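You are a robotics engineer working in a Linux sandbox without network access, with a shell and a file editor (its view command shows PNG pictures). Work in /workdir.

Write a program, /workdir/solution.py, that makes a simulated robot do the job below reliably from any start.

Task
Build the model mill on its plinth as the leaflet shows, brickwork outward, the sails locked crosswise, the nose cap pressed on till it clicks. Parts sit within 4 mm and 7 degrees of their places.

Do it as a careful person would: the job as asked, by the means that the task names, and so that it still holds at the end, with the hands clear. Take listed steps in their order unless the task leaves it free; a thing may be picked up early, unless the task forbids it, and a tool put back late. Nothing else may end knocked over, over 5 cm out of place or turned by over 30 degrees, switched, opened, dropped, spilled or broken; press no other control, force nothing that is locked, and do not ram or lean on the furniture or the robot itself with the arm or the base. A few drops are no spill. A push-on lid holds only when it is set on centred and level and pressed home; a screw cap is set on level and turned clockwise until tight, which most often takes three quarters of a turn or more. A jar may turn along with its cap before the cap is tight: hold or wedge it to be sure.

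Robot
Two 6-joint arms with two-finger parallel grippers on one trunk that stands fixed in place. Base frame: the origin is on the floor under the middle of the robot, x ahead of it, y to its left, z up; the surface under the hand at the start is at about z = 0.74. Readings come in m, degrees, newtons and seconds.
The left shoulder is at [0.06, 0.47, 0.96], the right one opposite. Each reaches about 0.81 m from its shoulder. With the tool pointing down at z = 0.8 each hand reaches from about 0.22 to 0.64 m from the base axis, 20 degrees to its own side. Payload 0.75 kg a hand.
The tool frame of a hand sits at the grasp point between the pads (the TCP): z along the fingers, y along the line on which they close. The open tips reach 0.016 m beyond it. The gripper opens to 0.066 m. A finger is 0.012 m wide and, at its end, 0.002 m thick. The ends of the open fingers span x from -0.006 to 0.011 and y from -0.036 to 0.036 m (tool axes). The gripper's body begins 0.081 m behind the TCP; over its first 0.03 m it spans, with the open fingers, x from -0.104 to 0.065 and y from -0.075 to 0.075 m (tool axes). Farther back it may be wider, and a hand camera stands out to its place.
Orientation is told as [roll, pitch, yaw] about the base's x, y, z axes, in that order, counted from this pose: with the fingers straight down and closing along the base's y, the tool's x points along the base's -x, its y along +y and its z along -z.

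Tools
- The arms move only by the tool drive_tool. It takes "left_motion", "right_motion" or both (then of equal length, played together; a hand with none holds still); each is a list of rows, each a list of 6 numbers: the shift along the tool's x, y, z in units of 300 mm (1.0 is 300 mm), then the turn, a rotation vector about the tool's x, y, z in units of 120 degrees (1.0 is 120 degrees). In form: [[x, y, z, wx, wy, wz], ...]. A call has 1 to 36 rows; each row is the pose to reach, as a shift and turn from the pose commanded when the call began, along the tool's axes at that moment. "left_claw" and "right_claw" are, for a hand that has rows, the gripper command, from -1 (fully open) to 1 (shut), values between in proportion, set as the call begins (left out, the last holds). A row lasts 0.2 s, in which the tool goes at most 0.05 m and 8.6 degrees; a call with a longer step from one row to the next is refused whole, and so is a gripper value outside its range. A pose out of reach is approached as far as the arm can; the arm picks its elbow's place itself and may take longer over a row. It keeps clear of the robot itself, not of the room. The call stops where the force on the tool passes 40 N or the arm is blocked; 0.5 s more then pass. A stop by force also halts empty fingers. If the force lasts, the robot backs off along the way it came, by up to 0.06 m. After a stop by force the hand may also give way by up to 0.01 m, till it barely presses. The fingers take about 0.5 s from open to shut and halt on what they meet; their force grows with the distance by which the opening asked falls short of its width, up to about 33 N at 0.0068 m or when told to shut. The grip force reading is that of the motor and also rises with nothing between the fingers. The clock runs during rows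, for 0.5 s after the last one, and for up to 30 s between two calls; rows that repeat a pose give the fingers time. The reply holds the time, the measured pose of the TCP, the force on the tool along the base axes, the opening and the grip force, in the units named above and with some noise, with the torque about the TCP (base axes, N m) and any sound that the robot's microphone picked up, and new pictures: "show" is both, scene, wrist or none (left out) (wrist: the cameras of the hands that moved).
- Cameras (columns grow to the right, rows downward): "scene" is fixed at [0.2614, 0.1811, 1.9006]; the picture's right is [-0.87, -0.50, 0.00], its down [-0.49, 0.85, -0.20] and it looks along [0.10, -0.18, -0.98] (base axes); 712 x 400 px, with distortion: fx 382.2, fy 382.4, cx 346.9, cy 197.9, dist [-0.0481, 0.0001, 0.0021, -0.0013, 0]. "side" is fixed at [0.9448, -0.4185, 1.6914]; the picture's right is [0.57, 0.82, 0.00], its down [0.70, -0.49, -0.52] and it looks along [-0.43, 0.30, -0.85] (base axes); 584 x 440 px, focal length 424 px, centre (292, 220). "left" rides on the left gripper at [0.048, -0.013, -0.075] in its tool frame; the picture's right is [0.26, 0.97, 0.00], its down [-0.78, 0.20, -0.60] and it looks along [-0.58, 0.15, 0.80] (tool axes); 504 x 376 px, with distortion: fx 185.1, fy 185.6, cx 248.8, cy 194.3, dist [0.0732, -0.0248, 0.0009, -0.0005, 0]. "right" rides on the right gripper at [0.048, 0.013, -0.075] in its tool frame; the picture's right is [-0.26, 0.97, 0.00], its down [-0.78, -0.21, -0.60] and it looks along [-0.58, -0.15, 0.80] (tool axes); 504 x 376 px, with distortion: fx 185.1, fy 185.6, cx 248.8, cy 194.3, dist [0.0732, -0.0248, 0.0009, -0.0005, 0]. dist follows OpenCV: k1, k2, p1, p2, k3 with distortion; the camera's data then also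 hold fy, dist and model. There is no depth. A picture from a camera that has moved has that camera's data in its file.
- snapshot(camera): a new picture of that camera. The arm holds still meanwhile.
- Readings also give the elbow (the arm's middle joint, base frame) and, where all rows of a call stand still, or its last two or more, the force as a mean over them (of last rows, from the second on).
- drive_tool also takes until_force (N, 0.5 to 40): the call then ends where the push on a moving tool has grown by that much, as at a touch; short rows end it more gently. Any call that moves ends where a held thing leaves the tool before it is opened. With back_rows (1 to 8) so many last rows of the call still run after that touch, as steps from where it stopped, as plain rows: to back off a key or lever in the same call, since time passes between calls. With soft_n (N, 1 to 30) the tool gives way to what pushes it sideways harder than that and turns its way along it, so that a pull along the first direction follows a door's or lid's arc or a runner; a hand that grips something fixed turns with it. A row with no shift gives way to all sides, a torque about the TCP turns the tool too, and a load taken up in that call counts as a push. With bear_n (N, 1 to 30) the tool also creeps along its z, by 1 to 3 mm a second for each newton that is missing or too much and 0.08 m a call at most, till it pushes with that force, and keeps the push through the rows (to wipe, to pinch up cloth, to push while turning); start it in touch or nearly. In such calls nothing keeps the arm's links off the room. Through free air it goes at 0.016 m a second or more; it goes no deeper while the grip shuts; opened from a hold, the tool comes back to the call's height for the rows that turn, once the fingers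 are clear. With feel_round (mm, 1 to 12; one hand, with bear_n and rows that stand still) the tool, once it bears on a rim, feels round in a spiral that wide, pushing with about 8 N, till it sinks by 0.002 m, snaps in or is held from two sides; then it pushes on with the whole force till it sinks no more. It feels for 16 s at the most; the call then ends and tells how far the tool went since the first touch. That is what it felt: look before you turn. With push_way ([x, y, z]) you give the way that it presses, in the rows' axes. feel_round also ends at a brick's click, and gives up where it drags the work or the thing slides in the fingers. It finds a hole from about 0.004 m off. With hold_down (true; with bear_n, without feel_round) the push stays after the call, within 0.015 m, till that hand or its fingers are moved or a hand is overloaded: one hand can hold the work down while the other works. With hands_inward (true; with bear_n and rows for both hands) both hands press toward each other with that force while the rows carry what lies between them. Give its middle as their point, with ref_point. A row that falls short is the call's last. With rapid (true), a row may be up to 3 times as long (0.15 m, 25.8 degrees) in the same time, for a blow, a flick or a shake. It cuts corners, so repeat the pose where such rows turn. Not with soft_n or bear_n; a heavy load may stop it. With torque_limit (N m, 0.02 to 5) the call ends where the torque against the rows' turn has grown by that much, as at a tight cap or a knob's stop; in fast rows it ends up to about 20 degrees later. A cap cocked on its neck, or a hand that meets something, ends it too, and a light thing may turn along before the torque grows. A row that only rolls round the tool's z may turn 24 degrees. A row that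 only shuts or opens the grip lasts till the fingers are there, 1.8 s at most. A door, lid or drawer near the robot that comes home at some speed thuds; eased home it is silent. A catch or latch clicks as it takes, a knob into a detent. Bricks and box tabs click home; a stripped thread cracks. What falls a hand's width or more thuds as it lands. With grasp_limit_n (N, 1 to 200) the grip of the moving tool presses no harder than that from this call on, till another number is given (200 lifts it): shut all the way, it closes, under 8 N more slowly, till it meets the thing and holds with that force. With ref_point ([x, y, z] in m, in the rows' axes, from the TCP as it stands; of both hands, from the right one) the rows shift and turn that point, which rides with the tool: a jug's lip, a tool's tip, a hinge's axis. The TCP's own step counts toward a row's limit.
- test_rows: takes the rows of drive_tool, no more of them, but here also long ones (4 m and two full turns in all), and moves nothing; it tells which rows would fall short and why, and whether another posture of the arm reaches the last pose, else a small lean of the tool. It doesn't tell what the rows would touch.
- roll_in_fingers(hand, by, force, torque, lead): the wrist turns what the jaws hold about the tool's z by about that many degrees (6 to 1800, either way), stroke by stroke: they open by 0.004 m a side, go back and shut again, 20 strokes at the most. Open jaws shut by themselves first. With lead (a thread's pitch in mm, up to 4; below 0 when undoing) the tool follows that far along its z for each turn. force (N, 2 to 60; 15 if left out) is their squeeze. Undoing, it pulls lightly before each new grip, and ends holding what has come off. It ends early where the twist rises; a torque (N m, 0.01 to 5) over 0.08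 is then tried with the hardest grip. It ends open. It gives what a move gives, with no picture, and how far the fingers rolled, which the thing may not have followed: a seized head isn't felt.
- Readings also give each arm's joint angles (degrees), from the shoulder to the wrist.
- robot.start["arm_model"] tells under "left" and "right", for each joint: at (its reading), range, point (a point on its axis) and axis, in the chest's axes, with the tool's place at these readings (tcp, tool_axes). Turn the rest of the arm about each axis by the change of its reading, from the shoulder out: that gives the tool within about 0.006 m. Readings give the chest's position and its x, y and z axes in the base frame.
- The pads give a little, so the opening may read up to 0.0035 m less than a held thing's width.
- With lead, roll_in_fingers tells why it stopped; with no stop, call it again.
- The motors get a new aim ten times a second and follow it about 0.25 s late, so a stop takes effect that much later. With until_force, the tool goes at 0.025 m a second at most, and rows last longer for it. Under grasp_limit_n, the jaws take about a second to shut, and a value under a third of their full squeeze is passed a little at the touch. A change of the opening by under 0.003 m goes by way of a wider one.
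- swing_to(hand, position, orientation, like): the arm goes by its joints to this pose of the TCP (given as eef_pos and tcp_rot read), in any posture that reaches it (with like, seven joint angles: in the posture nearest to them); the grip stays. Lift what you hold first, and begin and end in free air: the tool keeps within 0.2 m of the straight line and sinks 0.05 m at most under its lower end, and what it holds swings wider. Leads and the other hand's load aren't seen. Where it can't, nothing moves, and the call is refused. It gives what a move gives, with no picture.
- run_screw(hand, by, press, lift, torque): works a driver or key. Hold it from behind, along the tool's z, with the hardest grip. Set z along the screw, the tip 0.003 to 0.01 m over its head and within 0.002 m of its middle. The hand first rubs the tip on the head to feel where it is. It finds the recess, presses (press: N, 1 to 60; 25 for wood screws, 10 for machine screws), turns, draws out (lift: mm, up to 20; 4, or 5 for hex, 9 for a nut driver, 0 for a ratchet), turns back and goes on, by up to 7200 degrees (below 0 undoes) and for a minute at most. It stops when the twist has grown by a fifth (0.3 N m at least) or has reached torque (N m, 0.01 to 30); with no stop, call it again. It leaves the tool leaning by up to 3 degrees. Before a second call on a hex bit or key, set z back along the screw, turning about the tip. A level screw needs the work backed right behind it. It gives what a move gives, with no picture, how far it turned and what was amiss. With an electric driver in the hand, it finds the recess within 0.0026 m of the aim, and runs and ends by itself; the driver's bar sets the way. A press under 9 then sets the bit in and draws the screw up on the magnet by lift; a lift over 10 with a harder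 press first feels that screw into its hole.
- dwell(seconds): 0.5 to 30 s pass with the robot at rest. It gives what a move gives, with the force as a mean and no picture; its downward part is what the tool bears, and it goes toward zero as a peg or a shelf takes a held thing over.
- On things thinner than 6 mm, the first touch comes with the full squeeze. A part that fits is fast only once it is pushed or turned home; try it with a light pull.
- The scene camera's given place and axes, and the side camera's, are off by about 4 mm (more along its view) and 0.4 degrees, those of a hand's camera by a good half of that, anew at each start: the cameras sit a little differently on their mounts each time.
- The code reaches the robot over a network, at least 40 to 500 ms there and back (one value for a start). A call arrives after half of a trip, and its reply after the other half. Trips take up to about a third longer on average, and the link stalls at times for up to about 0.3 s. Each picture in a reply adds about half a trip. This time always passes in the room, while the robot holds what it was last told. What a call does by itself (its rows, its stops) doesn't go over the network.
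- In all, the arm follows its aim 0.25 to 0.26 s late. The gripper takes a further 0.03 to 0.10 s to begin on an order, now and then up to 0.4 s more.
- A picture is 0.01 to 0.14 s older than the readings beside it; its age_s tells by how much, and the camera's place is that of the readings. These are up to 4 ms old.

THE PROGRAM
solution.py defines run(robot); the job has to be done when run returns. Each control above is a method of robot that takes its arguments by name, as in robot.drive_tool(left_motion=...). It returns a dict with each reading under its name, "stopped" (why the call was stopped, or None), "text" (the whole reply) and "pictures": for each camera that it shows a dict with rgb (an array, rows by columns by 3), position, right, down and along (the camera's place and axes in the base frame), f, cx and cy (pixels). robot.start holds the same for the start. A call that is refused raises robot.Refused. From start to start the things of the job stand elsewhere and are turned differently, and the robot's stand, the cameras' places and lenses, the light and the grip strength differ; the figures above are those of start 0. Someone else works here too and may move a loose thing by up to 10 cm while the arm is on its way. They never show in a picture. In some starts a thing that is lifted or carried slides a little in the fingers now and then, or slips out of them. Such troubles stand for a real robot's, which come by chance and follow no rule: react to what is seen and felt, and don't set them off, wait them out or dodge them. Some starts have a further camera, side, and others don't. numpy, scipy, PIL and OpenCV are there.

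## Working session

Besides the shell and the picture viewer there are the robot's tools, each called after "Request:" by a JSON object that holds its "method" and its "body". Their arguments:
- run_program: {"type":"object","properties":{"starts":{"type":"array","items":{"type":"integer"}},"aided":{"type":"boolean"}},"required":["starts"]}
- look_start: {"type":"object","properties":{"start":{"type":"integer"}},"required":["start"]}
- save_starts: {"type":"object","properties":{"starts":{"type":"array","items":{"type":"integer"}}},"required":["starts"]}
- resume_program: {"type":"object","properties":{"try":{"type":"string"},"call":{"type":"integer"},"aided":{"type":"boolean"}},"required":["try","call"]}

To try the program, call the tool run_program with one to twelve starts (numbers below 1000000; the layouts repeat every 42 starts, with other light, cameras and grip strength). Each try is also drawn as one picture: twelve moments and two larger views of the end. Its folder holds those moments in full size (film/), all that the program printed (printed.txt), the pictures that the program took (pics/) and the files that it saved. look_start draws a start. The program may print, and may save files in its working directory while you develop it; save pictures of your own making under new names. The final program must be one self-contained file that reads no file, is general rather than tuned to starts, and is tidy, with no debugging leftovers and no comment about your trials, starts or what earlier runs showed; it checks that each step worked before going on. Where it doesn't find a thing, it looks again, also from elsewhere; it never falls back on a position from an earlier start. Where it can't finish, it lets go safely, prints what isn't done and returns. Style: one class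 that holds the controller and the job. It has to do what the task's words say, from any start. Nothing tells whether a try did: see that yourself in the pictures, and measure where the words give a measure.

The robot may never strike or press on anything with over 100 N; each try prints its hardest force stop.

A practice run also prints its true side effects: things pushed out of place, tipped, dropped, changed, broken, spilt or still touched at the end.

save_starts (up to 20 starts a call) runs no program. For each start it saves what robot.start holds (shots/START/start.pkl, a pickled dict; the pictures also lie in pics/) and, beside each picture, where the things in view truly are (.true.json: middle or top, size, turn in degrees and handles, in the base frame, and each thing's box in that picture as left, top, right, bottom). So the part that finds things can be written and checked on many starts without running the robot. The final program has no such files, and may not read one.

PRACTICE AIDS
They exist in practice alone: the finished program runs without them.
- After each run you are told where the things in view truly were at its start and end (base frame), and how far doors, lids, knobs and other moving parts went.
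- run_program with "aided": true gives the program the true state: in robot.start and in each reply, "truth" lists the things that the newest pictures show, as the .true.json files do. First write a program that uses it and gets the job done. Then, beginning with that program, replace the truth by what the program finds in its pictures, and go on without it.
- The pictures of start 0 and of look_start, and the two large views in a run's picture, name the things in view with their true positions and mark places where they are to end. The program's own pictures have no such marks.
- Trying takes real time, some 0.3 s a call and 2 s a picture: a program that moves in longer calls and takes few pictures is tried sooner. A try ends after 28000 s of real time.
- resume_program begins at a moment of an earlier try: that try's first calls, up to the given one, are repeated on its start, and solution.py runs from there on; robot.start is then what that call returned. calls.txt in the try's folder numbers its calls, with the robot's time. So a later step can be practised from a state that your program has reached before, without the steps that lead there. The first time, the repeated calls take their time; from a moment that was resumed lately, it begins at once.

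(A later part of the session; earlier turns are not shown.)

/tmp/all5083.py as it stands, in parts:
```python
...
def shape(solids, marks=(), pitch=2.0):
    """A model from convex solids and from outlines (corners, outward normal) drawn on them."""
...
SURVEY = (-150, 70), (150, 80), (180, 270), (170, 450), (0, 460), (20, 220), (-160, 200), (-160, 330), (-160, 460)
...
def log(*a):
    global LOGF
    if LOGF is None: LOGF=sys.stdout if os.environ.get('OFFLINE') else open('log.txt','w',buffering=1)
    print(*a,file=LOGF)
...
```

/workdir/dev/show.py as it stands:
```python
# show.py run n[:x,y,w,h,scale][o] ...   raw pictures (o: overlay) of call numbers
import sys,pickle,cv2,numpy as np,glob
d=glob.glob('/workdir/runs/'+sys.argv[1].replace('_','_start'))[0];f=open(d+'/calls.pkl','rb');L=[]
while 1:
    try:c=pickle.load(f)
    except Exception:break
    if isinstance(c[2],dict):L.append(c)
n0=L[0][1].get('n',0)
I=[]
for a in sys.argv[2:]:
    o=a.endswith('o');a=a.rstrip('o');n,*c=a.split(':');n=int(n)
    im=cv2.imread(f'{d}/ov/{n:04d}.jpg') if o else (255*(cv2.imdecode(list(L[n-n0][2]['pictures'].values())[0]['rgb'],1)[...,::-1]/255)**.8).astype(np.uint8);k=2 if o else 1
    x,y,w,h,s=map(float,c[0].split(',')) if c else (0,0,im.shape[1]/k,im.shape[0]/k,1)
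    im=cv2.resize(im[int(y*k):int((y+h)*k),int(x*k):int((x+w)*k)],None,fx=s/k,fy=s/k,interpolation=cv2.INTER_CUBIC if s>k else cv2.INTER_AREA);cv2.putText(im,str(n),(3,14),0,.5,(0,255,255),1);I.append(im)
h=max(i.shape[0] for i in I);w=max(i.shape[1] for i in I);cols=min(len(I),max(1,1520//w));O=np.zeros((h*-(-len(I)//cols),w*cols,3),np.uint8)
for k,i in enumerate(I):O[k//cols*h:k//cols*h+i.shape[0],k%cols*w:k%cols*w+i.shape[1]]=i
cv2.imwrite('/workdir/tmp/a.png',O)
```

Request:
{"method": "run_program", "body": {"starts": [1,5,8,4,6,9,3,7,36,31]}}

```text
start 1: the program ran to its end; ended at 2123 s after 760 calls; force stops 0; side effects: none; picture: runs/019_start1/film.png
truly, at the start (base frame, m): door wall middle [0.32, 0.265, 0.782], turned -30.0 degrees; window wall middle [0.32, 0.165, 0.782], turned -30.0 degrees; window wall middle [0.32, 0.215, 0.782], turned -30.0 degrees; window wall middle [0.32, 0.315, 0.782], turned -30.0 degrees; doorstep block middle [0.285, 0.093, 0.763], turned 158.0 degrees; gallery deck middle [0.463, 0.304, 0.768], turned 58.0 degrees; gallery railing middle [0.33, -0.255, 0.768], turned 0.0 degrees; gallery railing middle [0.33, -0.3, 0.768], turned 0.0 degrees; gallery railing middle [0.33, -0.345, 0.768], turned 0.0 degrees; gallery railing middle [0.33, -0.39, 0.768], turned 0.0 degrees; wide storey middle [0.54, 0.16, 0.778], turned -90.0 degrees; medium storey middle [0.558, -0.225, 0.778], turned 11.0 degrees; narrow storey middle [0.403, 0.125, 0.778], turned 82.0 degrees; mill head middle [0.459, -0.15, 0.767], turned -90.0 degrees; mill roof middle [0.56, 0.06, 0.771], turned 0.0 degrees; mill fantail middle [0.56, -0.045, 0.775], turned -90.0 degrees
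truly, at the end (base frame, m): door wall middle [0.32, 0.265, 0.782], turned -30.0 degrees; window wall middle [0.32, 0.165, 0.782], turned -30.0 degrees; window wall middle [0.32, 0.215, 0.782], turned -30.0 degrees; window wall middle [0.32, 0.315, 0.782], turned -30.0 degrees; doorstep block middle [0.285, 0.093, 0.763], turned 158.0 degrees; gallery deck middle [0.542, -0.004, 0.816], turned 180.0 degrees; gallery railing middle [0.33, -0.255, 0.768], turned 0.0 degrees; gallery railing middle [0.33, -0.3, 0.768], turned 0.0 degrees; gallery railing middle [0.33, -0.345, 0.768], turned 0.0 degrees; gallery railing middle [0.33, -0.39, 0.768], turned 0.0 degrees; wide storey middle [0.569, -0.005, 0.813], turned -91.0 degrees; medium storey middle [0.607, -0.005, 0.81], turned 89.0 degrees; narrow storey middle [0.646, -0.005, 0.81], turned 89.0 degrees; mill head middle [0.671, -0.006, 0.817], turned -91.0 degrees; mill roof middle [0.689, -0.05, 0.759], turned 0.0 degrees; mill fantail middle [0.694, -0.006, 0.759], turned 180.0 degrees
Trying again, as the light sail does not sit in its place.
Trying again, as the light sail is not where it was seen.
Trying again, as no grasp was found for the light sail.
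Trying again, as the nose cap does not sit in its place.
Trying again, as the nose cap is not where it was seen.
Trying again, as the nose cap does not sit in its place.

start 5: the program ran to its end; ended at 1857 s after 922 calls; force stops 0; side effects: none; picture: runs/019_start5/film.png
truly, at the start (base frame, m): door wall middle [0.32, 0.265, 0.782], turned -30.0 degrees; window wall middle [0.32, 0.165, 0.782], turned -30.0 degrees; window wall middle [0.32, 0.215, 0.782], turned -30.0 degrees; window wall middle [0.32, 0.315, 0.782], turned -30.0 degrees; doorstep block middle [0.377, 0.442, 0.752], turned -31.0 degrees; gallery deck middle [0.542, 0.376, 0.768], turned -48.0 degrees; gallery railing middle [0.33, -0.255, 0.768], turned 0.0 degrees; gallery railing middle [0.33, -0.3, 0.768], turned 0.0 degrees; gallery railing middle [0.33, -0.345, 0.768], turned 0.0 degrees; gallery railing middle [0.33, -0.39, 0.768], turned 0.0 degrees; wide storey middle [0.552, 0.172, 0.778], turned -132.0 degrees; medium storey middle [0.281, -0.454, 0.773], turned 117.0 degrees; narrow storey middle [0.408, 0.18, 0.778], turned -157.0 degrees; mill head middle [0.459, -0.15, 0.767], turned -90.0 degrees; mill roof middle [0.56, 0.06, 0.771], turned 0.0 degrees; mill fantail middle [0.56, -0.045, 0.775], turned -90.0 degrees
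truly, at the end (base frame, m): door wall middle [0.32, 0.265, 0.782], turned -30.0 degrees; window wall middle [0.32, 0.165, 0.782], turned -30.0 degrees; window wall middle [0.32, 0.215, 0.782], turned -30.0 degrees; window wall middle [0.32, 0.315, 0.782], turned -30.0 degrees; doorstep block middle [0.377, 0.442, 0.752], turned -31.0 degrees; gallery deck middle [0.434, -0.018, 0.823], turned -150.0 degrees; gallery railing middle [0.33, -0.255, 0.768], turned 0.0 degrees; gallery railing middle [0.33, -0.3, 0.768], turned 0.0 degrees; gallery railing middle [0.33, -0.345, 0.768], turned 0.0 degrees; gallery railing middle [0.33, -0.39, 0.768], turned 0.0 degrees; wide storey middle [0.434, -0.018, 0.849], turned -150.0 degrees; medium storey middle [0.434, -0.017, 0.886], turned 30.0 degrees; narrow storey middle [0.434, -0.017, 0.923], turned 31.0 degrees; mill head middle [0.429, -0.02, 0.949], turned -59.0 degrees; mill roof middle [0.435, -0.017, 0.973], turned 122.0 degrees; mill fantail middle [0.481, 0.011, 0.969], turned -149.0 degrees
Trying again, as the wide storey is not where it was seen.
Trying again, as the fantail does not sit in its place.
Trying again, as the dark sail does not sit in its place.
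Trying again, as the light sail does not sit in its place.
Trying again, as the light sail is not where it was seen.
Trying again, as the left arm does not reach that far.
Trying again, as the nose cap does not sit in its place.
Trying again, as the nose cap is not where it was seen.
Trying again, as no grasp was found for the nose cap.

start 8: the program ran to its end; ended at 914 s after 536 calls; force stops 0; side effects: none; picture: runs/019_start8/film.png
truly, at the start (base frame, m): door wall middle [0.32, 0.265, 0.782], turned -30.0 degrees; window wall middle [0.32, 0.165, 0.782], turned -30.0 degrees; window wall middle [0.32, 0.215, 0.782], turned -30.0 degrees; window wall middle [0.32, 0.315, 0.782], turned -30.0 degrees; doorstep block middle [0.387, 0.442, 0.754], turned -12.0 degrees; gallery deck middle [0.548, 0.372, 0.768], turned 93.0 degrees; gallery railing middle [0.33, -0.255, 0.768], turned 0.0 degrees; gallery railing middle [0.33, -0.3, 0.768], turned 0.0 degrees; gallery railing middle [0.33, -0.345, 0.768], turned 0.0 degrees; gallery railing middle [0.33, -0.39, 0.768], turned 0.0 degrees; wide storey middle [0.499, 0.237, 0.778], turned -4.0 degrees; medium storey middle [0.284, -0.078, 0.778], turned -1.0 degrees; narrow storey middle [0.397, 0.353, 0.778], turned -63.0 degrees; mill head middle [0.459, -0.15, 0.767], turned -90.0 degrees; mill roof middle [0.327, -0.162, 0.77], turned -45.0 degrees; mill fantail middle [0.56, -0.045, 0.775], turned -90.0 degrees
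truly, at the end (base frame, m): door wall middle [0.32, 0.265, 0.782], turned -30.0 degrees; window wall middle [0.32, 0.165, 0.782], turned -30.0 degrees; window wall middle [0.32, 0.215, 0.782], turned -30.0 degrees; window wall middle [0.32, 0.315, 0.782], turned -30.0 degrees; doorstep block middle [0.387, 0.442, 0.754], turned -12.0 degrees; gallery deck middle [0.437, -0.007, 0.823], turned 88.0 degrees; gallery railing middle [0.33, -0.255, 0.768], turned 0.0 degrees; gallery railing middle [0.33, -0.3, 0.768], turned 0.0 degrees; gallery railing middle [0.33, -0.345, 0.768], turned 0.0 degrees; gallery railing middle [0.33, -0.39, 0.768], turned 0.0 degrees; wide storey middle [0.437, -0.007, 0.849], turned -92.0 degrees; medium storey middle [0.437, -0.007, 0.886], turned 176.0 degrees; narrow storey middle [0.437, -0.007, 0.923], turned 176.0 degrees; mill head middle [0.431, -0.007, 0.949], turned -93.0 degrees; mill roof middle [0.437, -0.007, 0.973], turned -94.0 degrees; mill fantail middle [0.491, -0.01, 0.969], turned 177.0 degrees
Trying again, as the left arm was stopped: stopped in row 3 (left hand): the arm was blocked (upper arm on something outside); the commanded pose is now the measured one.
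Trying again, as the ring does not sit in its place.
Trying again, as the ring is not where it was seen.
Trying again, as the dark sail does not sit in its place.
Trying again, as the dark sail does not sit in its place.
Trying again, as the dark sail does not sit in its place.

start 4: the program ran to its end; ended at 171 s after 91 calls; force stops 2, the hardest at 40 N; side effects: none; picture: runs/019_start4/film.png
truly, at the start (base frame, m): door wall middle [0.37, 0.365, 0.782], turned -30.0 degrees; window wall middle [0.37, 0.265, 0.782], turned -30.0 degrees; window wall middle [0.37, 0.315, 0.782], turned -30.0 degrees; window wall middle [0.37, 0.415, 0.782], turned -30.0 degrees; doorstep block middle [0.394, 0.574, 0.752], turned -90.0 degrees; gallery deck middle [0.568, 0.471, 0.768], turned -165.0 degrees; gallery railing middle [0.38, -0.155, 0.768], turned 0.0 degrees; gallery railing middle [0.38, -0.2, 0.768], turned 0.0 degrees; gallery railing middle [0.38, -0.245, 0.768], turned 0.0 degrees; gallery railing middle [0.38, -0.29, 0.768], turned 0.0 degrees; wide storey middle [0.59, 0.26, 0.778], turned -90.0 degrees; medium storey middle [0.357, -0.088, 0.778], turned -176.0 degrees; narrow storey middle [0.456, 0.26, 0.778], turned 116.0 degrees; mill head middle [0.509, -0.05, 0.767], turned -90.0 degrees; mill roof middle [0.61, 0.16, 0.771], turned 0.0 degrees; mill fantail middle [0.61, 0.055, 0.775], turned -90.0 degrees
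truly, at the end (base frame, m): door wall middle [0.363, 0.368, 0.782], turned -29.0 degrees; window wall middle [0.364, 0.268, 0.782], turned -29.0 degrees; window wall middle [0.363, 0.318, 0.782], turned -29.0 degrees; window wall middle [0.362, 0.418, 0.782], turned -29.0 degrees; doorstep block middle [0.394, 0.574, 0.752], turned -90.0 degrees; gallery deck middle [0.56, 0.476, 0.768], turned -165.0 degrees; gallery railing middle [0.378, -0.152, 0.768], turned 1.0 degrees; gallery railing middle [0.378, -0.197, 0.768], turned 1.0 degrees; gallery railing middle [0.379, -0.242, 0.768], turned 1.0 degrees; gallery railing middle [0.379, -0.287, 0.768], turned 1.0 degrees; wide storey middle [0.583, 0.265, 0.778], turned -89.0 degrees; medium storey middle [0.354, -0.086, 0.778], turned -175.0 degrees; narrow storey middle [0.45, 0.263, 0.778], turned 117.0 degrees; mill head middle [0.505, -0.046, 0.767], turned -89.0 degrees; mill roof middle [0.604, 0.165, 0.771], turned 1.0 degrees; mill fantail middle [0.466, 0.377, 0.769], turned -14.0 degrees
Trying again, as the left arm was stopped: stopped in row 5 (left hand): the force on the tool passed its limit at 40 N (the readings are from after the stop); the commanded pose is now the measured one.
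Trying again, as the left arm was stopped: stopped in row 6 (left hand): the force on the tool passed its limit at 40 N (the readings are from after the stop); the commanded pose is now the measured one.
Trying again, as the left arm does not reach that far.

start 6: the program ran to its end; ended at 518 s after 270 calls; force stops 4, the hardest at 40 N; side effects: tm fantail is still touched; picture: runs/019_start6/film.png
truly, at the start (base frame, m): door wall middle [0.37, 0.315, 0.782], turned -30.0 degrees; window wall middle [0.37, 0.215, 0.782], turned -30.0 degrees; window wall middle [0.37, 0.265, 0.782], turned -30.0 degrees; window wall middle [0.37, 0.365, 0.782], turned -30.0 degrees; doorstep block middle [0.416, 0.152, 0.763], turned 155.0 degrees; gallery deck middle [0.557, 0.45, 0.768], turned 32.0 degrees; gallery railing middle [0.38, -0.205, 0.768], turned 0.0 degrees; gallery railing middle [0.38, -0.25, 0.768], turned 0.0 degrees; gallery railing middle [0.38, -0.295, 0.768], turned 0.0 degrees; gallery railing middle [0.38, -0.34, 0.768], turned 0.0 degrees; wide storey middle [0.469, 0.308, 0.778], turned 90.0 degrees; medium storey middle [0.35, -0.086, 0.778], turned 87.0 degrees; narrow storey middle [0.452, 0.23, 0.778], turned -19.0 degrees; mill head middle [0.509, -0.1, 0.767], turned -90.0 degrees; mill roof middle [0.622, 0.199, 0.77], turned -6.0 degrees; mill fantail middle [0.61, 0.005, 0.775], turned -90.0 degrees
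truly, at the end (base frame, m): door wall middle [0.37, 0.314, 0.782], turned -31.0 degrees; window wall middle [0.369, 0.214, 0.782], turned -31.0 degrees; window wall middle [0.369, 0.264, 0.782], turned -31.0 degrees; window wall middle [0.371, 0.364, 0.782], turned -31.0 degrees; doorstep block middle [0.414, 0.15, 0.763], turned 154.0 degrees; gallery deck middle [0.483, 0.042, 0.823], turned 89.0 degrees; gallery railing middle [0.374, -0.206, 0.768], turned -1.0 degrees; gallery railing middle [0.373, -0.251, 0.768], turned -1.0 degrees; gallery railing middle [0.373, -0.296, 0.768], turned -1.0 degrees; gallery railing middle [0.372, -0.341, 0.768], turned -1.0 degrees; wide storey middle [0.483, 0.042, 0.849], turned 179.0 degrees; medium storey middle [0.483, 0.042, 0.886], turned 90.0 degrees; narrow storey middle [0.483, 0.042, 0.923], turned 90.0 degrees; mill head middle [0.476, 0.042, 0.949], turned -90.0 degrees; mill roof middle [0.62, 0.195, 0.77], turned -7.0 degrees; mill fantail middle [0.603, -0.002, 0.788], turned -102.0 degrees
Trying again, as the right arm was stopped: stopped in row 5 (right hand): the force on the tool passed its limit at 40 N (the readings are from after the stop); the commanded pose is now the measured one.
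Trying again, as the right arm was stopped: stopped in row 6 (right hand): the force on the tool passed its limit at 40 N (the readings are from after the stop); the commanded pose is now the measured one.
Trying again, as the right arm was stopped: stopped in row 6 (right hand): the force on the tool passed its limit at 40 N (the readings are from after the stop); the commanded pose is now the measured one.
EXC line 1202, in send
    raise Trouble(f"the {arm.name} arm was stopped: {reply['stopped']}")
<run_path>.Trouble: the right arm was stopped: stopped in row 3 (right hand): the force on the tool passed its limit at 40 N (the readings are from after the stop); the commanded pose is now the measured one

start 9: the program ran to its end; ended at 1232 s after 749 calls; force stops 0; side effects: none; picture: runs/019_start9/film.png
truly, at the start (base frame, m): door wall middle [0.32, 0.265, 0.782], turned -30.0 degrees; window wall middle [0.32, 0.165, 0.782], turned -30.0 degrees; window wall middle [0.32, 0.215, 0.782], turned -30.0 degrees; window wall middle [0.32, 0.315, 0.782], turned -30.0 degrees; doorstep block middle [0.393, 0.355, 0.763], turned -13.0 degrees; gallery deck middle [0.561, 0.372, 0.768], turned 84.0 degrees; gallery railing middle [0.33, -0.255, 0.768], turned 0.0 degrees; gallery railing middle [0.33, -0.3, 0.768], turned 0.0 degrees; gallery railing middle [0.33, -0.345, 0.768], turned 0.0 degrees; gallery railing middle [0.33, -0.39, 0.768], turned 0.0 degrees; wide storey middle [0.536, 0.134, 0.778], turned -166.0 degrees; medium storey middle [0.319, -0.123, 0.778], turned -173.0 degrees; narrow storey middle [0.447, 0.184, 0.778], turned -112.0 degrees; mill head middle [0.459, -0.15, 0.767], turned -90.0 degrees; mill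 roof middle [0.56, 0.06, 0.771], turned 0.0 degrees; mill fantail middle [0.56, -0.045, 0.775], turned -90.0 degrees
truly, at the end (base frame, m): door wall middle [0.396, -0.005, 0.786], turned -90.0 degrees; window wall middle [0.435, -0.044, 0.786], turned 0.0 degrees; window wall middle [0.435, 0.034, 0.787], turned 180.0 degrees; window wall middle [0.5, -0.004, 0.77], turned 90.0 degrees; doorstep block middle [0.377, -0.005, 0.768], turned -90.0 degrees; gallery deck middle [0.442, -0.005, 0.826], turned 89.0 degrees; gallery railing middle [0.443, 0.054, 0.833], turned -1.0 degrees; gallery railing middle [0.465, -0.097, 0.759], turned 0.0 degrees; gallery railing middle [0.441, -0.064, 0.833], turned -1.0 degrees; gallery railing middle [0.501, -0.006, 0.833], turned -91.0 degrees; wide storey middle [0.536, 0.134, 0.778], turned -166.0 degrees; medium storey middle [0.319, -0.123, 0.778], turned -173.0 degrees; narrow storey middle [0.447, 0.184, 0.778], turned -112.0 degrees; mill head middle [0.459, -0.15, 0.767], turned -90.0 degrees; mill roof middle [0.56, 0.06, 0.771], turned 0.0 degrees; mill fantail middle [0.56, -0.045, 0.775], turned -90.0 degrees
Trying again, as the left arm does not reach that far.
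Trying again, as the left arm does not reach that far.
Trying again, as the left arm does not reach that far.
Trying again, as the right railing does not sit in its place.
Trying again, as the right railing does not sit in its place.
Trying again, as no grasp was found for the right railing.
Trying again, as no grasp was found for the front railing.
Trying again, as no grasp was found for the front railing.
Trying again, as no grasp was found for the front railing.

start 3: the program ran to its end; ended at 1274 s after 639 calls; force stops 0; side effects: tm rail2 is still touched; picture: runs/019_start3/film.png
truly, at the start (base frame, m): door wall middle [0.37, 0.315, 0.782], turned -30.0 degrees; window wall middle [0.37, 0.215, 0.782], turned -30.0 degrees; window wall middle [0.37, 0.265, 0.782], turned -30.0 degrees; window wall middle [0.37, 0.365, 0.782], turned -30.0 degrees; doorstep block middle [0.445, 0.328, 0.763], turned 10.0 degrees; gallery deck middle [0.396, 0.524, 0.758], turned 8.0 degrees; gallery railing middle [0.38, -0.205, 0.768], turned 0.0 degrees; gallery railing middle [0.38, -0.25, 0.768], turned 0.0 degrees; gallery railing middle [0.38, -0.295, 0.768], turned 0.0 degrees; gallery railing middle [0.38, -0.34, 0.768], turned 0.0 degrees; wide storey middle [0.669, 0.323, 0.774], turned -72.0 degrees; medium storey middle [0.35, -0.096, 0.778], turned 61.0 degrees; narrow storey middle [0.472, 0.237, 0.778], turned -70.0 degrees; mill head middle [0.509, -0.1, 0.767], turned -90.0 degrees; mill roof middle [0.347, 0.067, 0.77], turned 19.0 degrees; mill fantail middle [0.61, 0.005, 0.775], turned -90.0 degrees
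truly, at the end (base frame, m): door wall middle [0.446, 0.046, 0.786], turned -90.0 degrees; window wall middle [0.525, 0.045, 0.787], turned 90.0 degrees; window wall middle [0.485, 0.085, 0.786], turned 180.0 degrees; window wall middle [0.485, 0.006, 0.786], turned 0.0 degrees; doorstep block middle [0.427, 0.046, 0.768], turned -90.0 degrees; gallery deck middle [0.487, 0.046, 0.826], turned 90.0 degrees; gallery railing middle [0.38, -0.205, 0.768], turned 0.0 degrees; gallery railing middle [0.588, 0.054, 0.76], turned -86.0 degrees; gallery railing middle [0.361, -0.055, 0.918], turned -34.0 degrees; gallery railing middle [0.538, 0.041, 0.827], turned -72.0 degrees; wide storey middle [0.67, 0.323, 0.774], turned -72.0 degrees; medium storey middle [0.35, -0.096, 0.778], turned 61.0 degrees; narrow storey middle [0.472, 0.237, 0.778], turned -70.0 degrees; mill head middle [0.509, -0.1, 0.767], turned -90.0 degrees; mill roof middle [0.347, 0.067, 0.77], turned 19.0 degrees; mill fantail middle [0.61, 0.005, 0.775], turned -90.0 degrees
Trying again, as the left arm does not reach that far.
Trying again, as the left arm does not reach that far.
Trying again, as the back railing does not sit in its place.
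Trying again, as the left railing is not where it was seen.
Trying again, as the back railing does not sit in its place.
Trying again, as the front railing is not where it was seen.
Trying again, as the back railing is not where the hand is.
Trying again, as the back railing is not where the hand is.
EXC ne 2127, in guarded
    try:f()
        ~^^
  File "solution.py", line 2141, in go
    if a.load:b.park(a.load)
              ~~~~~~^^^^^^^^
  File "solution.py", line 1884, in park
    raise Trouble(f"there is no room for the {thing.name}")
<run_path>.Trouble: there is no room for the back railing

start 7: the program ran to its end; ended at 1105 s after 763 calls; force stops 0; side effects: tm rail1 is still touched; picture: runs/019_start7/film.png
truly, at the start (base frame, m): door wall middle [0.42, 0.265, 0.782], turned -30.0 degrees; window wall middle [0.42, 0.165, 0.782], turned -30.0 degrees; window wall middle [0.42, 0.215, 0.782], turned -30.0 degrees; window wall middle [0.42, 0.315, 0.782], turned -30.0 degrees; doorstep block middle [0.4, 0.446, 0.754], turned 15.0 degrees; gallery deck middle [0.675, 0.331, 0.768], turned 142.0 degrees; gallery railing middle [0.43, -0.255, 0.768], turned 0.0 degrees; gallery railing middle [0.43, -0.3, 0.768], turned 0.0 degrees; gallery railing middle [0.43, -0.345, 0.768], turned 0.0 degrees; gallery railing middle [0.43, -0.39, 0.768], turned 0.0 degrees; wide storey middle [0.624, 0.188, 0.778], turned 159.0 degrees; medium storey middle [0.356, -0.211, 0.778], turned -171.0 degrees; narrow storey middle [0.494, 0.24, 0.778], turned -103.0 degrees; mill head middle [0.559, -0.15, 0.767], turned -90.0 degrees; mill roof middle [0.518, 0.139, 0.77], turned 81.0 degrees; mill fantail middle [0.66, -0.045, 0.775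], turned -90.0 degrees
truly, at the end (base frame, m): door wall middle [0.495, -0.005, 0.786], turned -90.0 degrees; window wall middle [0.534, -0.044, 0.787], turned 0.0 degrees; window wall middle [0.534, 0.035, 0.787], turned -180.0 degrees; window wall middle [0.426, -0.141, 0.754], turned 86.0 degrees; doorstep block middle [0.477, -0.005, 0.768], turned -90.0 degrees; gallery deck middle [0.536, -0.004, 0.826], turned 92.0 degrees; gallery railing middle [0.43, -0.255, 0.768], turned 0.0 degrees; gallery railing middle [0.595, -0.004, 0.86], turned 89.0 degrees; gallery railing middle [0.43, -0.345, 0.768], turned 0.0 degrees; gallery railing middle [0.43, -0.39, 0.768], turned 0.0 degrees; wide storey middle [0.624, 0.188, 0.778], turned 159.0 degrees; medium storey middle [0.356, -0.211, 0.778], turned -171.0 degrees; narrow storey middle [0.494, 0.24, 0.778], turned -103.0 degrees; mill head middle [0.558, -0.15, 0.767], turned -90.0 degrees; mill roof middle [0.518, 0.139, 0.77], turned 81.0 degrees; mill fantail middle [0.66, -0.045, 0.775], turned -90.0 degrees
Trying again, as the fantail left the right hand.
Trying again, as the back window wall does not go in.
Trying again, as the back window wall does not go in.
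Trying again, as the right arm does not reach that far.
Trying again, as the back railing cannot be seated as it is held.
Trying again, as the back railing cannot be seated as it is held.
EXC ne 2127, in guarded
    try:f()
        ~^^
  File "solution.py", line 2141, in go
    if a.load:b.park(a.load)
              ~~~~~~^^^^^^^^
  File "solution.py", line 1884, in park
    raise Trouble(f"there is no room for the {thing.name}")
<run_path>.Trouble: there is no room for the left railing

start 36: the program ran to its end; ended at 1461 s after 823 calls; force stops 1, the hardest at 67 N; side effects: tm rail2 is still touched; picture: runs/019_start36/film.png
truly, at the start (base frame, m): door wall middle [0.37, 0.315, 0.782], turned -30.0 degrees; window wall middle [0.37, 0.215, 0.782], turned -30.0 degrees; window wall middle [0.37, 0.265, 0.782], turned -30.0 degrees; window wall middle [0.37, 0.365, 0.782], turned -30.0 degrees; doorstep block middle [0.288, 0.443, 0.754], turned -60.0 degrees; gallery deck middle [0.452, 0.504, 0.763], turned 109.0 degrees; gallery railing middle [0.38, -0.205, 0.768], turned 0.0 degrees; gallery railing middle [0.38, -0.25, 0.768], turned 0.0 degrees; gallery railing middle [0.38, -0.295, 0.768], turned 0.0 degrees; gallery railing middle [0.38, -0.34, 0.768], turned 0.0 degrees; wide storey middle [0.59, 0.21, 0.778], turned -90.0 degrees; medium storey middle [0.36, -0.077, 0.778], turned -141.0 degrees; narrow storey middle [0.489, 0.17, 0.778], turned 69.0 degrees; mill head middle [0.509, -0.1, 0.767], turned -90.0 degrees; mill roof middle [0.613, 0.061, 0.77], turned 67.0 degrees; mill fantail middle [0.61, 0.005, 0.775], turned -90.0 degrees
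truly, at the end (base frame, m): door wall middle [0.446, 0.045, 0.786], turned -90.0 degrees; window wall middle [0.485, 0.005, 0.787], turned 0.0 degrees; window wall middle [0.485, 0.085, 0.786], turned -180.0 degrees; window wall middle [0.524, 0.046, 0.787], turned 90.0 degrees; doorstep block middle [0.427, 0.045, 0.768], turned -90.0 degrees; gallery deck middle [0.485, 0.045, 0.826], turned 1.0 degrees; gallery railing middle [0.38, -0.205, 0.768], turned 0.0 degrees; gallery railing middle [0.38, -0.25, 0.768], turned 0.0 degrees; gallery railing middle [0.366, -0.061, 0.916], turned -37.0 degrees; gallery railing middle [0.545, 0.046, 0.833], turned -89.0 degrees; wide storey middle [0.59, 0.21, 0.778], turned -90.0 degrees; medium storey middle [0.36, -0.077, 0.778], turned -141.0 degrees; narrow storey middle [0.489, 0.17, 0.778], turned 69.0 degrees; mill head middle [0.508, -0.1, 0.767], turned -90.0 degrees; mill roof middle [0.613, 0.061, 0.77], turned 67.0 degrees; mill fantail middle [0.61, 0.005, 0.775], turned -90.0 degrees
Trying again, as the left arm does not reach that far.
Trying again, as the left arm was stopped: stopped in row 6 (left hand): the force on the tool passed its limit at 67 N (the readings are from after the stop); the commanded pose is now the measured one.
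Trying again, as the doorstep is not where it was seen.
Trying again, as the back railing does not go in.
Trying again, as the front railing is not where the hand is.
Trying again, as the front railing is not where the hand is.
Trying again, as the front railing is not where the hand is.
EXC e 2127, in guarded
    try:f()
        ~^^
  File "solution.py", line 2141, in go
    if a.load:b.park(a.load)
              ~~~~~~^^^^^^^^
  File "solution.py", line 1884, in park
    raise Trouble(f"there is no room for the {thing.name}")
<run_path>.Trouble: there is no room for the front railing

start 31: the program ran to its end; ended at 1989 s after 1000 calls; force stops 0; side effects: none; picture: runs/019_start31/film.png
truly, at the start (base frame, m): door wall middle [0.37, 0.265, 0.782], turned -30.0 degrees; window wall middle [0.37, 0.165, 0.782], turned -30.0 degrees; window wall middle [0.37, 0.215, 0.782], turned -30.0 degrees; window wall middle [0.37, 0.315, 0.782], turned -30.0 degrees; doorstep block middle [0.276, 0.163, 0.751], turned 129.0 degrees; gallery deck middle [0.592, 0.355, 0.768], turned -133.0 degrees; gallery railing middle [0.38, -0.255, 0.768], turned 0.0 degrees; gallery railing middle [0.38, -0.3, 0.768], turned 0.0 degrees; gallery railing middle [0.38, -0.345, 0.768], turned 0.0 degrees; gallery railing middle [0.38, -0.39, 0.768], turned 0.0 degrees; wide storey middle [0.613, 0.19, 0.778], turned 166.0 degrees; medium storey middle [0.329, -0.176, 0.778], turned 93.0 degrees; narrow storey middle [0.488, 0.131, 0.778], turned -116.0 degrees; mill head middle [0.509, -0.15, 0.767], turned -90.0 degrees; mill roof middle [0.61, 0.06, 0.771], turned 0.0 degrees; mill fantail middle [0.61, -0.045, 0.775], turned -90.0 degrees
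truly, at the end (base frame, m): door wall middle [0.381, 0.024, 0.763], turned -136.0 degrees; window wall middle [0.485, -0.044, 0.787], turned 0.0 degrees; window wall middle [0.525, -0.005, 0.787], turned 90.0 degrees; window wall middle [0.486, 0.035, 0.787], turned -180.0 degrees; doorstep block middle [0.345, -0.099, 0.762], turned 15.0 degrees; gallery deck middle [0.486, -0.005, 0.826], turned 178.0 degrees; gallery railing middle [0.544, -0.007, 0.833], turned 88.0 degrees; gallery railing middle [0.488, 0.054, 0.833], turned -2.0 degrees; gallery railing middle [0.38, -0.345, 0.768], turned 0.0 degrees; gallery railing middle [0.38, -0.39, 0.768], turned 0.0 degrees; wide storey middle [0.613, 0.19, 0.778], turned 166.0 degrees; medium storey middle [0.329, -0.176, 0.778], turned 93.0 degrees; narrow storey middle [0.488, 0.131, 0.778], turned -116.0 degrees; mill head middle [0.509, -0.15, 0.767], turned -90.0 degrees; mill roof middle [0.61, 0.06, 0.771], turned 0.0 degrees; mill fantail middle [0.61, -0.045, 0.775], turned -90.0 degrees
Trying again, as the right window wall does not go in.
Trying again, as the door wall does not sit in its place.
Trying again, as the door wall is not where it was seen.
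Trying again, as the door wall was not found.
Trying again, as the doorstep does not go in.
Trying again, as the doorstep does not go in.
Trying again, as the doorstep does not go in.
Trying again, as the right arm does not reach that far.
```

```bash
cd /workdir; cat > dev/lg.sh <<'E'
# lg.sh run from to [regex-to-drop]
d=/workdir/runs/${1/_/_start}; awk -v a=${2:-0} -v b=${3:-99999} '{if(match($0,/^\[[0-9]+/))n=substr($0,2,RLENGTH-1)+0; if(n>=a&&n<=b)print}' $d/log.txt | grep -Ev "${4:-NOTHING}" | sed -E 's/^\[([0-9]+) t[0-9]+ c[0-9]+\] +/\1 /; s/ mat:\.[5-9][0-9]//; s/-0\.0/0/g; s/\.0\b//g; s/([ [-])0\./\1./g' | cut -c1-170
E
grep -h "DONE\|END" runs/019_start1/log.txt | tr '\n' ' '; echo; bash dev/lg.sh 019_1 75 520 'look|STEP|DONE|lined' | sed -E 's/ F \[[^]]*\]//' | head -120
```

```text
[107 t241 c157] DONE deck [159 t346 c164] DONE wide storey [201 t434 c173] DONE medium storey [246 t525 c177] DONE narrow storey [286 t609 c185] DONE head [318 t668 c187] DONE fantail [362 t750 c191] DONE roof [441 t904 c200] DONE ring [482 t994 c210] DONE dark sail [760 t2121 c848] END 9 dark sail 319 
85 took gap 23.4 23.4 [-.3 -.2 .6 .2 -.3 -.3]
85 fit deck left [-50.3 53.5 47.8 -5.6 68.5 46.3]
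96 pushed [-.4 .3 1.8 .2 .1 -.1] gap 23.4
97 home 2.5 [.4 -1 2.7 -.1 -.1 -.2] gap 23.4
99 seen [2.4 -2.8 6.1 -.5 -.4 -.3] gap 23.4 base [.1 .1 .1 -.1 0 0]
100 home 4 [.2 -1.3 1.4 -.3 -.3 0] gap 23.2
102 seen [.7 -1.2 1.2 .3 -.2 0] gap 23.2 base [.1 .1 0 -.1 0 0]
107 left [.3 -1.1 .3 .2 -.1 0] base [0 .1 0 -.1 0 0]
111 inspect doorstep .23 [0 0 0 0 0 0] at [293.8 232.6 .9] up [.7 0 .7]
111 search doorstep
121 found .81 [-139.3 98.4 12.6] up [0 0 1]
125 inspect wide storey .84 [.1 0 0 .1 -.3 -.6] at [115.2 164.7 27.5] up [0 0 1]
125 take left wide storey cost .1 w 24 slant 0 at [0 0 44] dir [0 -.3 -1]
137 took gap 22.8 22.8 [-.7 -.2 -1.1 .9 .1 -.1]
137 fit wide storey left [-50.2 49.3 48.7 -4.3 71 -134.3]
151 pushed [-.2 .8 12.5 0 -.1 0] gap 22.8
152 home 2.5 [.5 .2 .1 -.1 -.2 0] gap 22.8
154 seen [.4 .3 .4 .4 -.5 0] gap 22.8 base [0 .2 .2 -.2 .2 -.2]
159 left [.6 -.1 .3 -.3 -.6 .4] base [.4 .5 .1 -.1 .1 -.2]
163 inspect medium storey .82 [-.1 .1 -.2 0 .1 .3] at [133.1 -220 27.4] up [0 0 1]
163 take right medium storey cost .1 w 24 slant 0 at [0 0 44] dir [.3 0 -1]
176 took gap 22.9 22.9 [0 .2 .6 1.1 -.2 -.2]
176 fit medium storey right [46.9 44.7 49.4 12.4 73.2 -44.1]
190 pushed [-.6 1.3 13 0 0 .2] gap 22.9
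191 home 2.5 [-.2 1.2 2 .2 -.1 .2] gap 22.9
193 seen [-.1 0 2.6 -.3 -.1 .2] gap 22.9 base [-.1 .1 0 .1 .4 .2]
194 home 4 [.9 1.6 .3 .4 -.2 .3] gap 22.9
196 seen [.1 .4 .2 -.4 -.6 -.5] gap 22.9 base [.6 1.6 .1 1 .7 .9]
201 left [-.2 0 .2 -.5 -.3 -.7] base [1.3 1.2 -.4 .7 .7 .8]
206 inspect narrow storey .79 [-.1 -.1 -.1 -.2 .1 .4] at [-22.1 129.9 27.6] up [0 0 1]
206 take left narrow storey cost .3 w 24 slant 0 at [0 0 44] dir [0 -.5 -.9]
222 took gap 22.8 22.8 [.2 -.3 -1.1 .5 .3 -.4]
222 fit narrow storey left [-46.5 39.1 56.7 -17.6 64.9 52.9]
238 pushed [-.1 .2 13.2 0 -.1 .1] gap 22.8
239 home 2.5 [0 -.6 -.2 -.3 0 .2] gap 22.8
241 seen [.3 .1 .1 .2 -.2 .4] gap 22.8 base [.2 .4 0 .3 0 .3]
246 left [-.3 .2 .1 -.1 .2 .3] base [-.1 .5 .1 .3 .1 .3]
251 inspect head .83 [-.1 .3 -.3 .5 .1 0] at [33.4 -144.8 15.9] up [0 0 1]
251 take right head cost .4 w 40 slant 0 at [0 0 17] dir [.5 0 -.9]
267 took gap 39.2 39.2 [-.2 .3 .6 -.1 .1 -.2]
267 fit head right [57.9 39.2 54 -22.7 70.7 62.5]
278 pushed [-1.4 -.5 13.1 -.1 .1 -.2] gap 39.2
279 home 2.5 [.3 .9 .7 .2 -.1 0] gap 39.2
281 seen [.5 1 .4 .3 -.2 0] gap 39.2 base [-.1 .2 .1 -.1 -.2 0]
286 left [.4 .2 -.1 -.1 -.1 -.2] base [.1 .2 .1 -.1 -.2 .1]
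286 take right fantail cost .5 w 4 slant 0 at [0 0 24] dir [.7 0 -.7]
298 took gap 2.7 2.7 [2.4 .3 -.4 -.3 4.3 .5]
298 fit fantail right [56.3 42.1 47.7 -32 67.7 63.2]
310 pushed [-.7 -.8 2 -.5 .1 .1] gap 2.7
311 home 2.5 [0 -1.5 1 .2 -.3 -.2] gap 2.7
313 seen [.4 -1.8 .2 0 -.6 -.1] gap 2.7 base [-.1 -.1 -.2 0 .1 -.1]
318 left [.6 -.6 .6 -.3 -.9 1.1] base [-.2 -.3 -.3 -.1 .1 -1.3]
318 take left roof cost 1.2 w 46 slant 0 at [0 0 5] dir [-.7 0 -.7]
332 took gap 44.8 44.8 [-.6 .3 .5 0 -.1 -.1]
332 fit roof left [-65.9 38.5 58.5 49.2 67.4 -74]
350 pushed [.5 -1 11.4 -.2 -.6 -.3] gap 44.8
354 pushed [.6 -.8 7.9 -.2 0 .1] gap 44.8
355 home 2.5 [.8 -.7 .2 -.1 -.2 0] gap 44.8
357 seen [-.2 -.5 .7 0 -.1 .1] gap 44.8 base [-.1 0 -.2 0 -.1 -.3]
362 left [-.3 -.3 -.1 .1 -.2 .1] base [-.1 -.3 -.2 0 0 -.2]
367 inspect ring .77 [-1.3 0 .3 1.4 5.3 .4] at [-91.3 8.4 5.8] up [0 0 1]
367 take right ring cost 4.3 w 16 slant 0 at [0 0 5.5] dir [.2 .1 -1]
387 took gap 13.9 13.9 [3.4 .2 -1.8 .6 1 .1]
387 fit ring right [72.4 36.4 83.4 -79.8 67.9 116.1]
404 pushed [-.5 1 53.1 .4 -.1 0] gap 13.9
405 saw [.5 .7 54.7 .9 1.5 0] gap 13.9 base [2.4 -.5 -.5 .4 -1.4 -.8]
413 pushed [-1.1 2.6 54.3 .4 0 0] gap 13.9
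414 saw [-3.8 .9 55.4 .9 -.4 0] gap 13.9 base [3.1 .4 -.9 2.7 .3 -.6]
421 pushed [-.4 2.1 54.6 .5 0 0] gap 13.9
422 saw [.4 1.6 55.1 .8 2.6 0] gap 13.9 base [3.4 -1.2 -.2 -1.6 -2.4 -.3]
430 pushed [2.3 4.2 53.5 .5 -.1 0] gap 13.9
431 saw [1 3.1 53.3 1 1.3 0] gap 13.9 base [2.1 -.1 -.8 1.1 -.5 -.2]
432 pushed [1.3 .8 48.6 0 -.2 0] gap 13.8
433 saw [1.2 .8 48 -.1 .6 0] gap 13.8 base [1.8 0 -.7 1.2 -.5 -.2]
434 home 2.5 [1.6 1.4 -.7 .1 .1 0] gap 13.8
436 seen [1.3 1.3 .7 0 -.3 0] gap 13.8 base [2.2 .1 -.6 1.1 -.3 -.1]
441 left [-.3 0 .9 .3 -.7 0] base [1.9 .1 -.1 .2 -.2 .2]
445 inspect dark sail .84 [.2 .2 -.1 -.3 -2.6 -179.9] at [178 -348 .2] up [0 0 1]
445 take right dark sail cost 1.2 w 16 slant 0 at [-16 0 0] dir [-.3 0 -1]
460 took gap 14.9 14.9 [.4 .3 0 -.3 .3 -.2]
460 fit dark sail right [74.1 35.1 94 -94.5 63.3 -5.6]
473 pushed [.2 .4 39.8 -.1 .2 0] gap 14.8
474 saw [1.6 .2 37.7 -4.4 -.1 0] gap 14.8 base [.3 .2 -.1 -.1 .1 .2]
475 home 2.5 [-.8 .5 -.2 .2 .2 0] gap 14.8
477 seen [-.6 .3 1 .5 .2 0] gap 14.8 base [.8 .3 .1 -.1 0 .1]
482 left [-.5 -.6 1.9 3.6 -2.6 0] base [.7 .4 0 0 0 .1]
482 take right light sail cost 1.7 w 16 slant 0 at [16 0 0] dir [-.5 0 -.9]
497 took gap 14.7 14.7 [.5 .3 1.1 -.1 -.5 -.2]
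497 fit light sail right [75.3 51.3 53 -68.5 92.4 -122.1]
513 pushed [-.7 2.8 25.6 .3 -.4 .2] gap 14.7
514 saw [-1.2 2.9 24.8 -.1 -4.4 1.5] gap 14.7 base [.6 .9 -1.5 -3.9 .5 -1]
515 pushed [0 2.6 22.4 .4 -.5 .3] gap 14.7
516 saw [-2.7 3.1 24.9 .6 -1.7 6.9] gap 14.7 base [1.1 1.7 -3.5 -5 .1 -7.5]
```

```bash
cd /workdir; python3 - <<'E'
import glob,os,re
for d in sorted(glob.glob('runs/019_*')):
    O=sorted(glob.glob(d+'/ov/*.jpg'));L=open(d+'/log.txt').read();e=re.findall(r'\[(\d+) t(\d+) c(\d+)\] END (.*)',L)[0];s=re.findall(r'\[(\d+) t(\d+) c(\d+)\] SURVEY(.*)',L)[0]
    print(d[9:],e,'pics',len(O),'real',round(os.path.getmtime(d+'/log.txt')-min(map(os.path.getmtime,O))),s[2:])
E
bash dev/lg.sh 019_1 516 640 'look|STEP|DONE' | head -70
```

```text
start1 ('760', '2121', '848', '9 dark sail 319') pics 261 real 4072 ('143', ' righwall:0.68 doorwall:0.63 leftwall:0.60 widestor:0.57')
start3 ('639', '1274', '119', '6 deck 267') pics 186 real 2523 ('51', ' ')
start31 ('1000', '1988', '721', '6 left railing 338') pics 229 real 4313 ('106', ' righwall:0.69 leftwall:0.60 door:0.62')
start36 ('823', '1461', '221', '7 back railing 283') pics 210 real 3078 ('121', ' leftwall:0.67 door:0.56')
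start4 ('91', '171', '114', '0 plinth 239') pics 35 real 717 ('106', ' righwall:0.65 leftwall:0.49 door:0.53')
start5 ('922', '1856', '289', '9 dark sail 281') pics 287 real 3761 ('109', ' leftwall:0.61 door:0.61 widestor:0.68')
start6 ('270', '518', '128', '5 head 263') pics 99 real 1402 ('89', ' widestor:0.69 narrstor:0.68')
start7 ('763', '1105', '163', '5 deck 265') pics 177 real 2668 ('105', ' leftwall:0.68 door:0.50 widestor:0.64')
start8 ('536', '914', '159', '7 roof 271') pics 191 real 2121 ('61', ' ')
start9 ('749', '1232', '221', '8 left railing 267') pics 228 real 2680 ('80', ' widestor:0.66')
516 saw [-2.7 3.1 24.9 .6 -1.7 6.9] F [1.8 10.5 .5] gap 14.7 base [1.1 1.7 -3.5 -5 .1 -7.5]
523 lined [-.6 .5 29 .3 -.2 0] F [.2 1.7 -.7] gap 14.7
524 pushed [.1 .1 23.8 .2 -.3 .2] F [-.8 -4.1 -.8] gap 14.7
525 saw [-1.2 1.4 25.3 -.7 -.9 2.3] F [-.8 -4.1 -.8] gap 14.7 base [1.5 1 -2.3 -5 .4 -3.6]
526 pushed [1.2 1.3 21.8 .3 -.3 -.2] F [.1 5.5 .6] gap 14.7
527 saw [-1.2 1.8 25 -.3 -1.9 3.8] F [.1 5.5 .6] gap 14.7 base [1.8 2.3 -5.8 -6.3 .9 -7.6]
535 lined [1.2 -.7 29.1 .2 -.2 -.2] F [1.1 5.8 -.5] gap 14.7
536 pushed [1.7 -.1 22.9 .2 -.1 -.2] F [-.7 1.3 1] gap 14.7
537 saw [1.1 -.7 22.9 .6 .6 0] F [-.7 1.3 1] gap 14.7 base [1.6 -3.5 0 -3.8 -1.2 -4.2]
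544 lined [-1.6 -.6 13.3 .1 0 .3] F [-.2 .6 -.4] gap 14.7
545 pushed [.8 -.7 6.5 .1 -.3 0] F [-3.3 -6.9 .1] gap 14.7
546 saw [.2 -.1 8.9 -2.5 -3.4 1.6] F [-3.3 -6.9 .1] gap 14.7 base [1.2 -1.8 -9.6 -.8 3.3 -2.7]
547 pushed [1.6 -.8 2.5 .4 -.2 -.3] F [.8 3.2 .8] gap 14.7
548 saw [.3 -.1 4.2 1.5 -1.6 -1.1] F [.8 3.2 .8] gap 14.7 base [2 -.6 -11.9 -2 2.3 -1.8]
549 home 2.5 [2.3 -.5 -1.3 .1 0 -.1] F [-.8 .6 .7] gap 14.7
551 seen [.1 2.9 6.5 -1.6 0 10.2] F [-.7 -1.4 .5] gap 14.7 base [5.8 1.5 -18.8 -4.5 3.6 -12.1]
552 home 4 [.4 .8 -4.1 .1 -.2 0] F [.8 6.4 -.3] gap 14.7
554 seen [7 -.1 3.9 .8 1.3 -.2] F [-.5 .8 .2] gap 14.7 base [2.8 -5.8 -27.5 -.8 1.7 -12.3]
555 home 6 [.7 1.6 -4 .3 -.2 .2] F [.1 1.3 -.4] gap 14.7
557 seen [3.7 -3.7 2.9 2 -.5 16.1] F [-3.1 -5.4 -.4] gap 14.7 base [-3.5 -5.7 -34.9 -1.7 .6 -28.2]
562 left [8.6 1.3 7 2.6 -33.8 12] base [-2.2 -3.3 -28.6 -2.5 -.1 -34.4]
562 TROUBLE the light sail does not sit in its place add/fit/fit
566 inspect light sail .20 [0 0 0 0 0 0] at [-26.2 2.4 206.3] up [.7 -.4 -.6]
566 TROUBLE the light sail is not where it was seen add/fetch/pick_up/inspect/inspect
566 search light sail
625 found .49 [296.8 224.8 77] up [-1 0 0]
629 inspect light sail .47 [67 -34.3 -35.3 43.4 1.6 85] at [328.3 186.7 5.5] up [-.1 .9 -.5]
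629 TROUBLE no grasp was found for the light sail add/fetch/pick_up/choose_pick
633 inspect nose cap .88 [.2 -.1 .7 1.3 -1.1 2.8] at [-105 -212.1 9.1] up [0 0 1]
633 take right nose cap cost .6 w 18 slant 0 at [0 0 8.5] dir [-.2 -.2 -1]
```

```bash
cd /workdir; python3 dev/show.py 019_1 405o 482o 516o 537o 548o 554o
```

```text
(no output)
```

View /workdir/tmp/a.png

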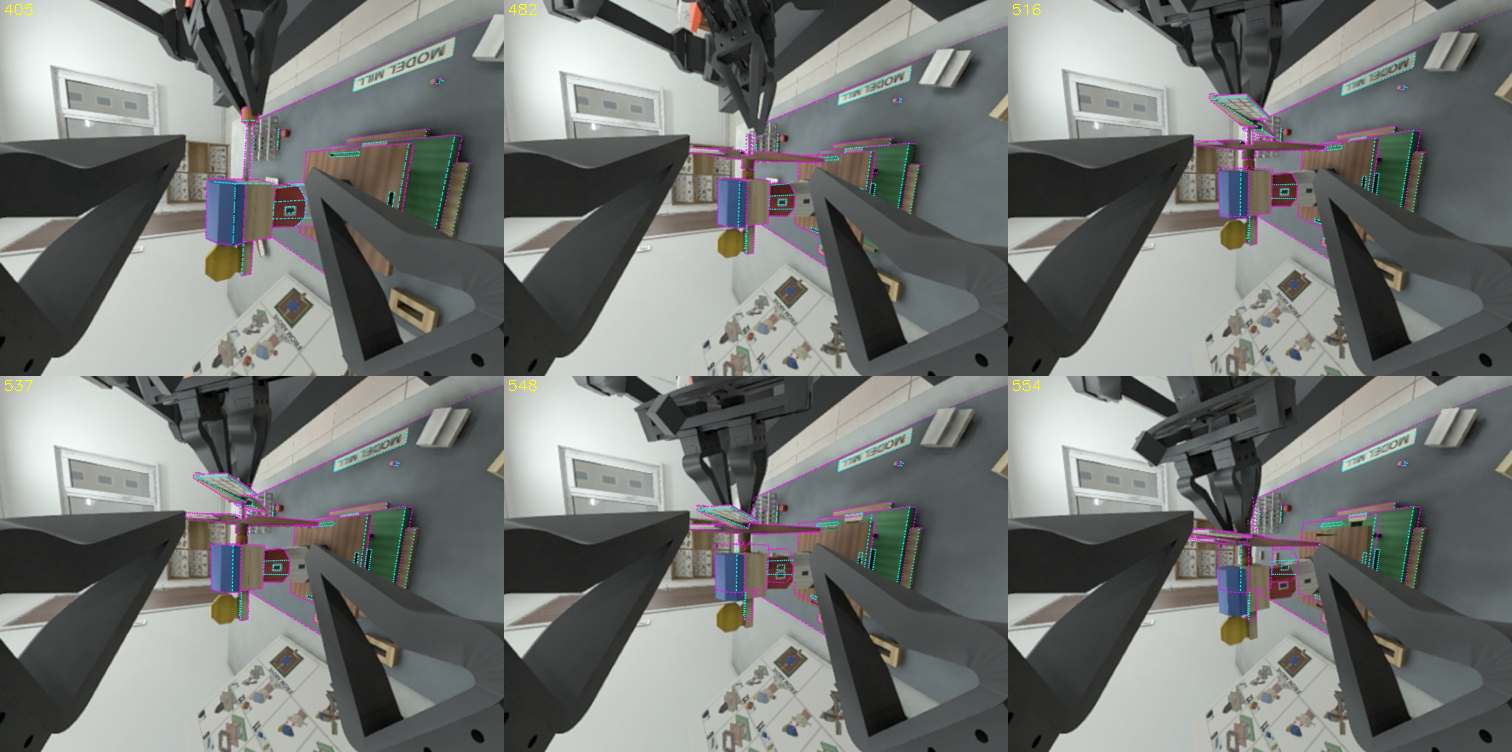

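```bash
cd /workdir; bash dev/lg.sh 019_1 497 545 'STEP|DONE|lined|pushed|saw' | tr '\n' '|' | sed 's/darksail/d/g;s/lighsail/l/g'; echo; python3 dev/show.py 019_1 537:195,85,100,125,3 546:195,85,100,125,3 548:195,85,100,125,3 551:195,100,100,125,3 554:195,100,100,125,3 ; cp tmp/a.png tmp/b.png; python3 dev/show.py 019_1 540 540o 481o; python3 -c "
import cv2,numpy as np
a,b=cv2.imread('/workdir/tmp/a.png'),cv2.imread('/workdir/tmp/b.png');cv2.imwrite('/workdir/tmp/a.png',np.vstack([b,a[:,:b.shape[1]]]))"; grep -h SOUND runs/019*/log.txt | sort | uniq -c | head -20
```

```text
497 look r l:.81|497 took gap 14.7 14.7 [.5 .3 1.1 -.1 -.5 -.2]|497 fit light sail right [75.3 51.3 53 -68.5 92.4 -122.1]|503 look r d:.82 l:.78|504 look l d:.75 l:.73|507 look r d:.78 l:.79|508 look l d:.72 l:.73|514 look l d:.79 l:.78|516 look l d:.80 l:.74|518 look r d:.80 l:.79|519 look l d:.80 l:.72|525 look l d:.77 l:.74|527 look l head:.40 d:.66 l:.74|530 look r d:.67 l:.80|531 look l d:.79 l:.69|537 look l d:.63 l:.67|539 look r head:.18 roof:.38 d:.79 l:.77|540 look l head:.48 deck:.47 narrstor:.37 d:.71 l:.66|
      1    SOUND 431 heard: thud
      1    SOUND 678 heard: thud
      1    SOUND 682 heard: thud
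      1    SOUND 757 heard: thud
      1    SOUND 834 heard: thud
      1    SOUND 891 heard: thud
```

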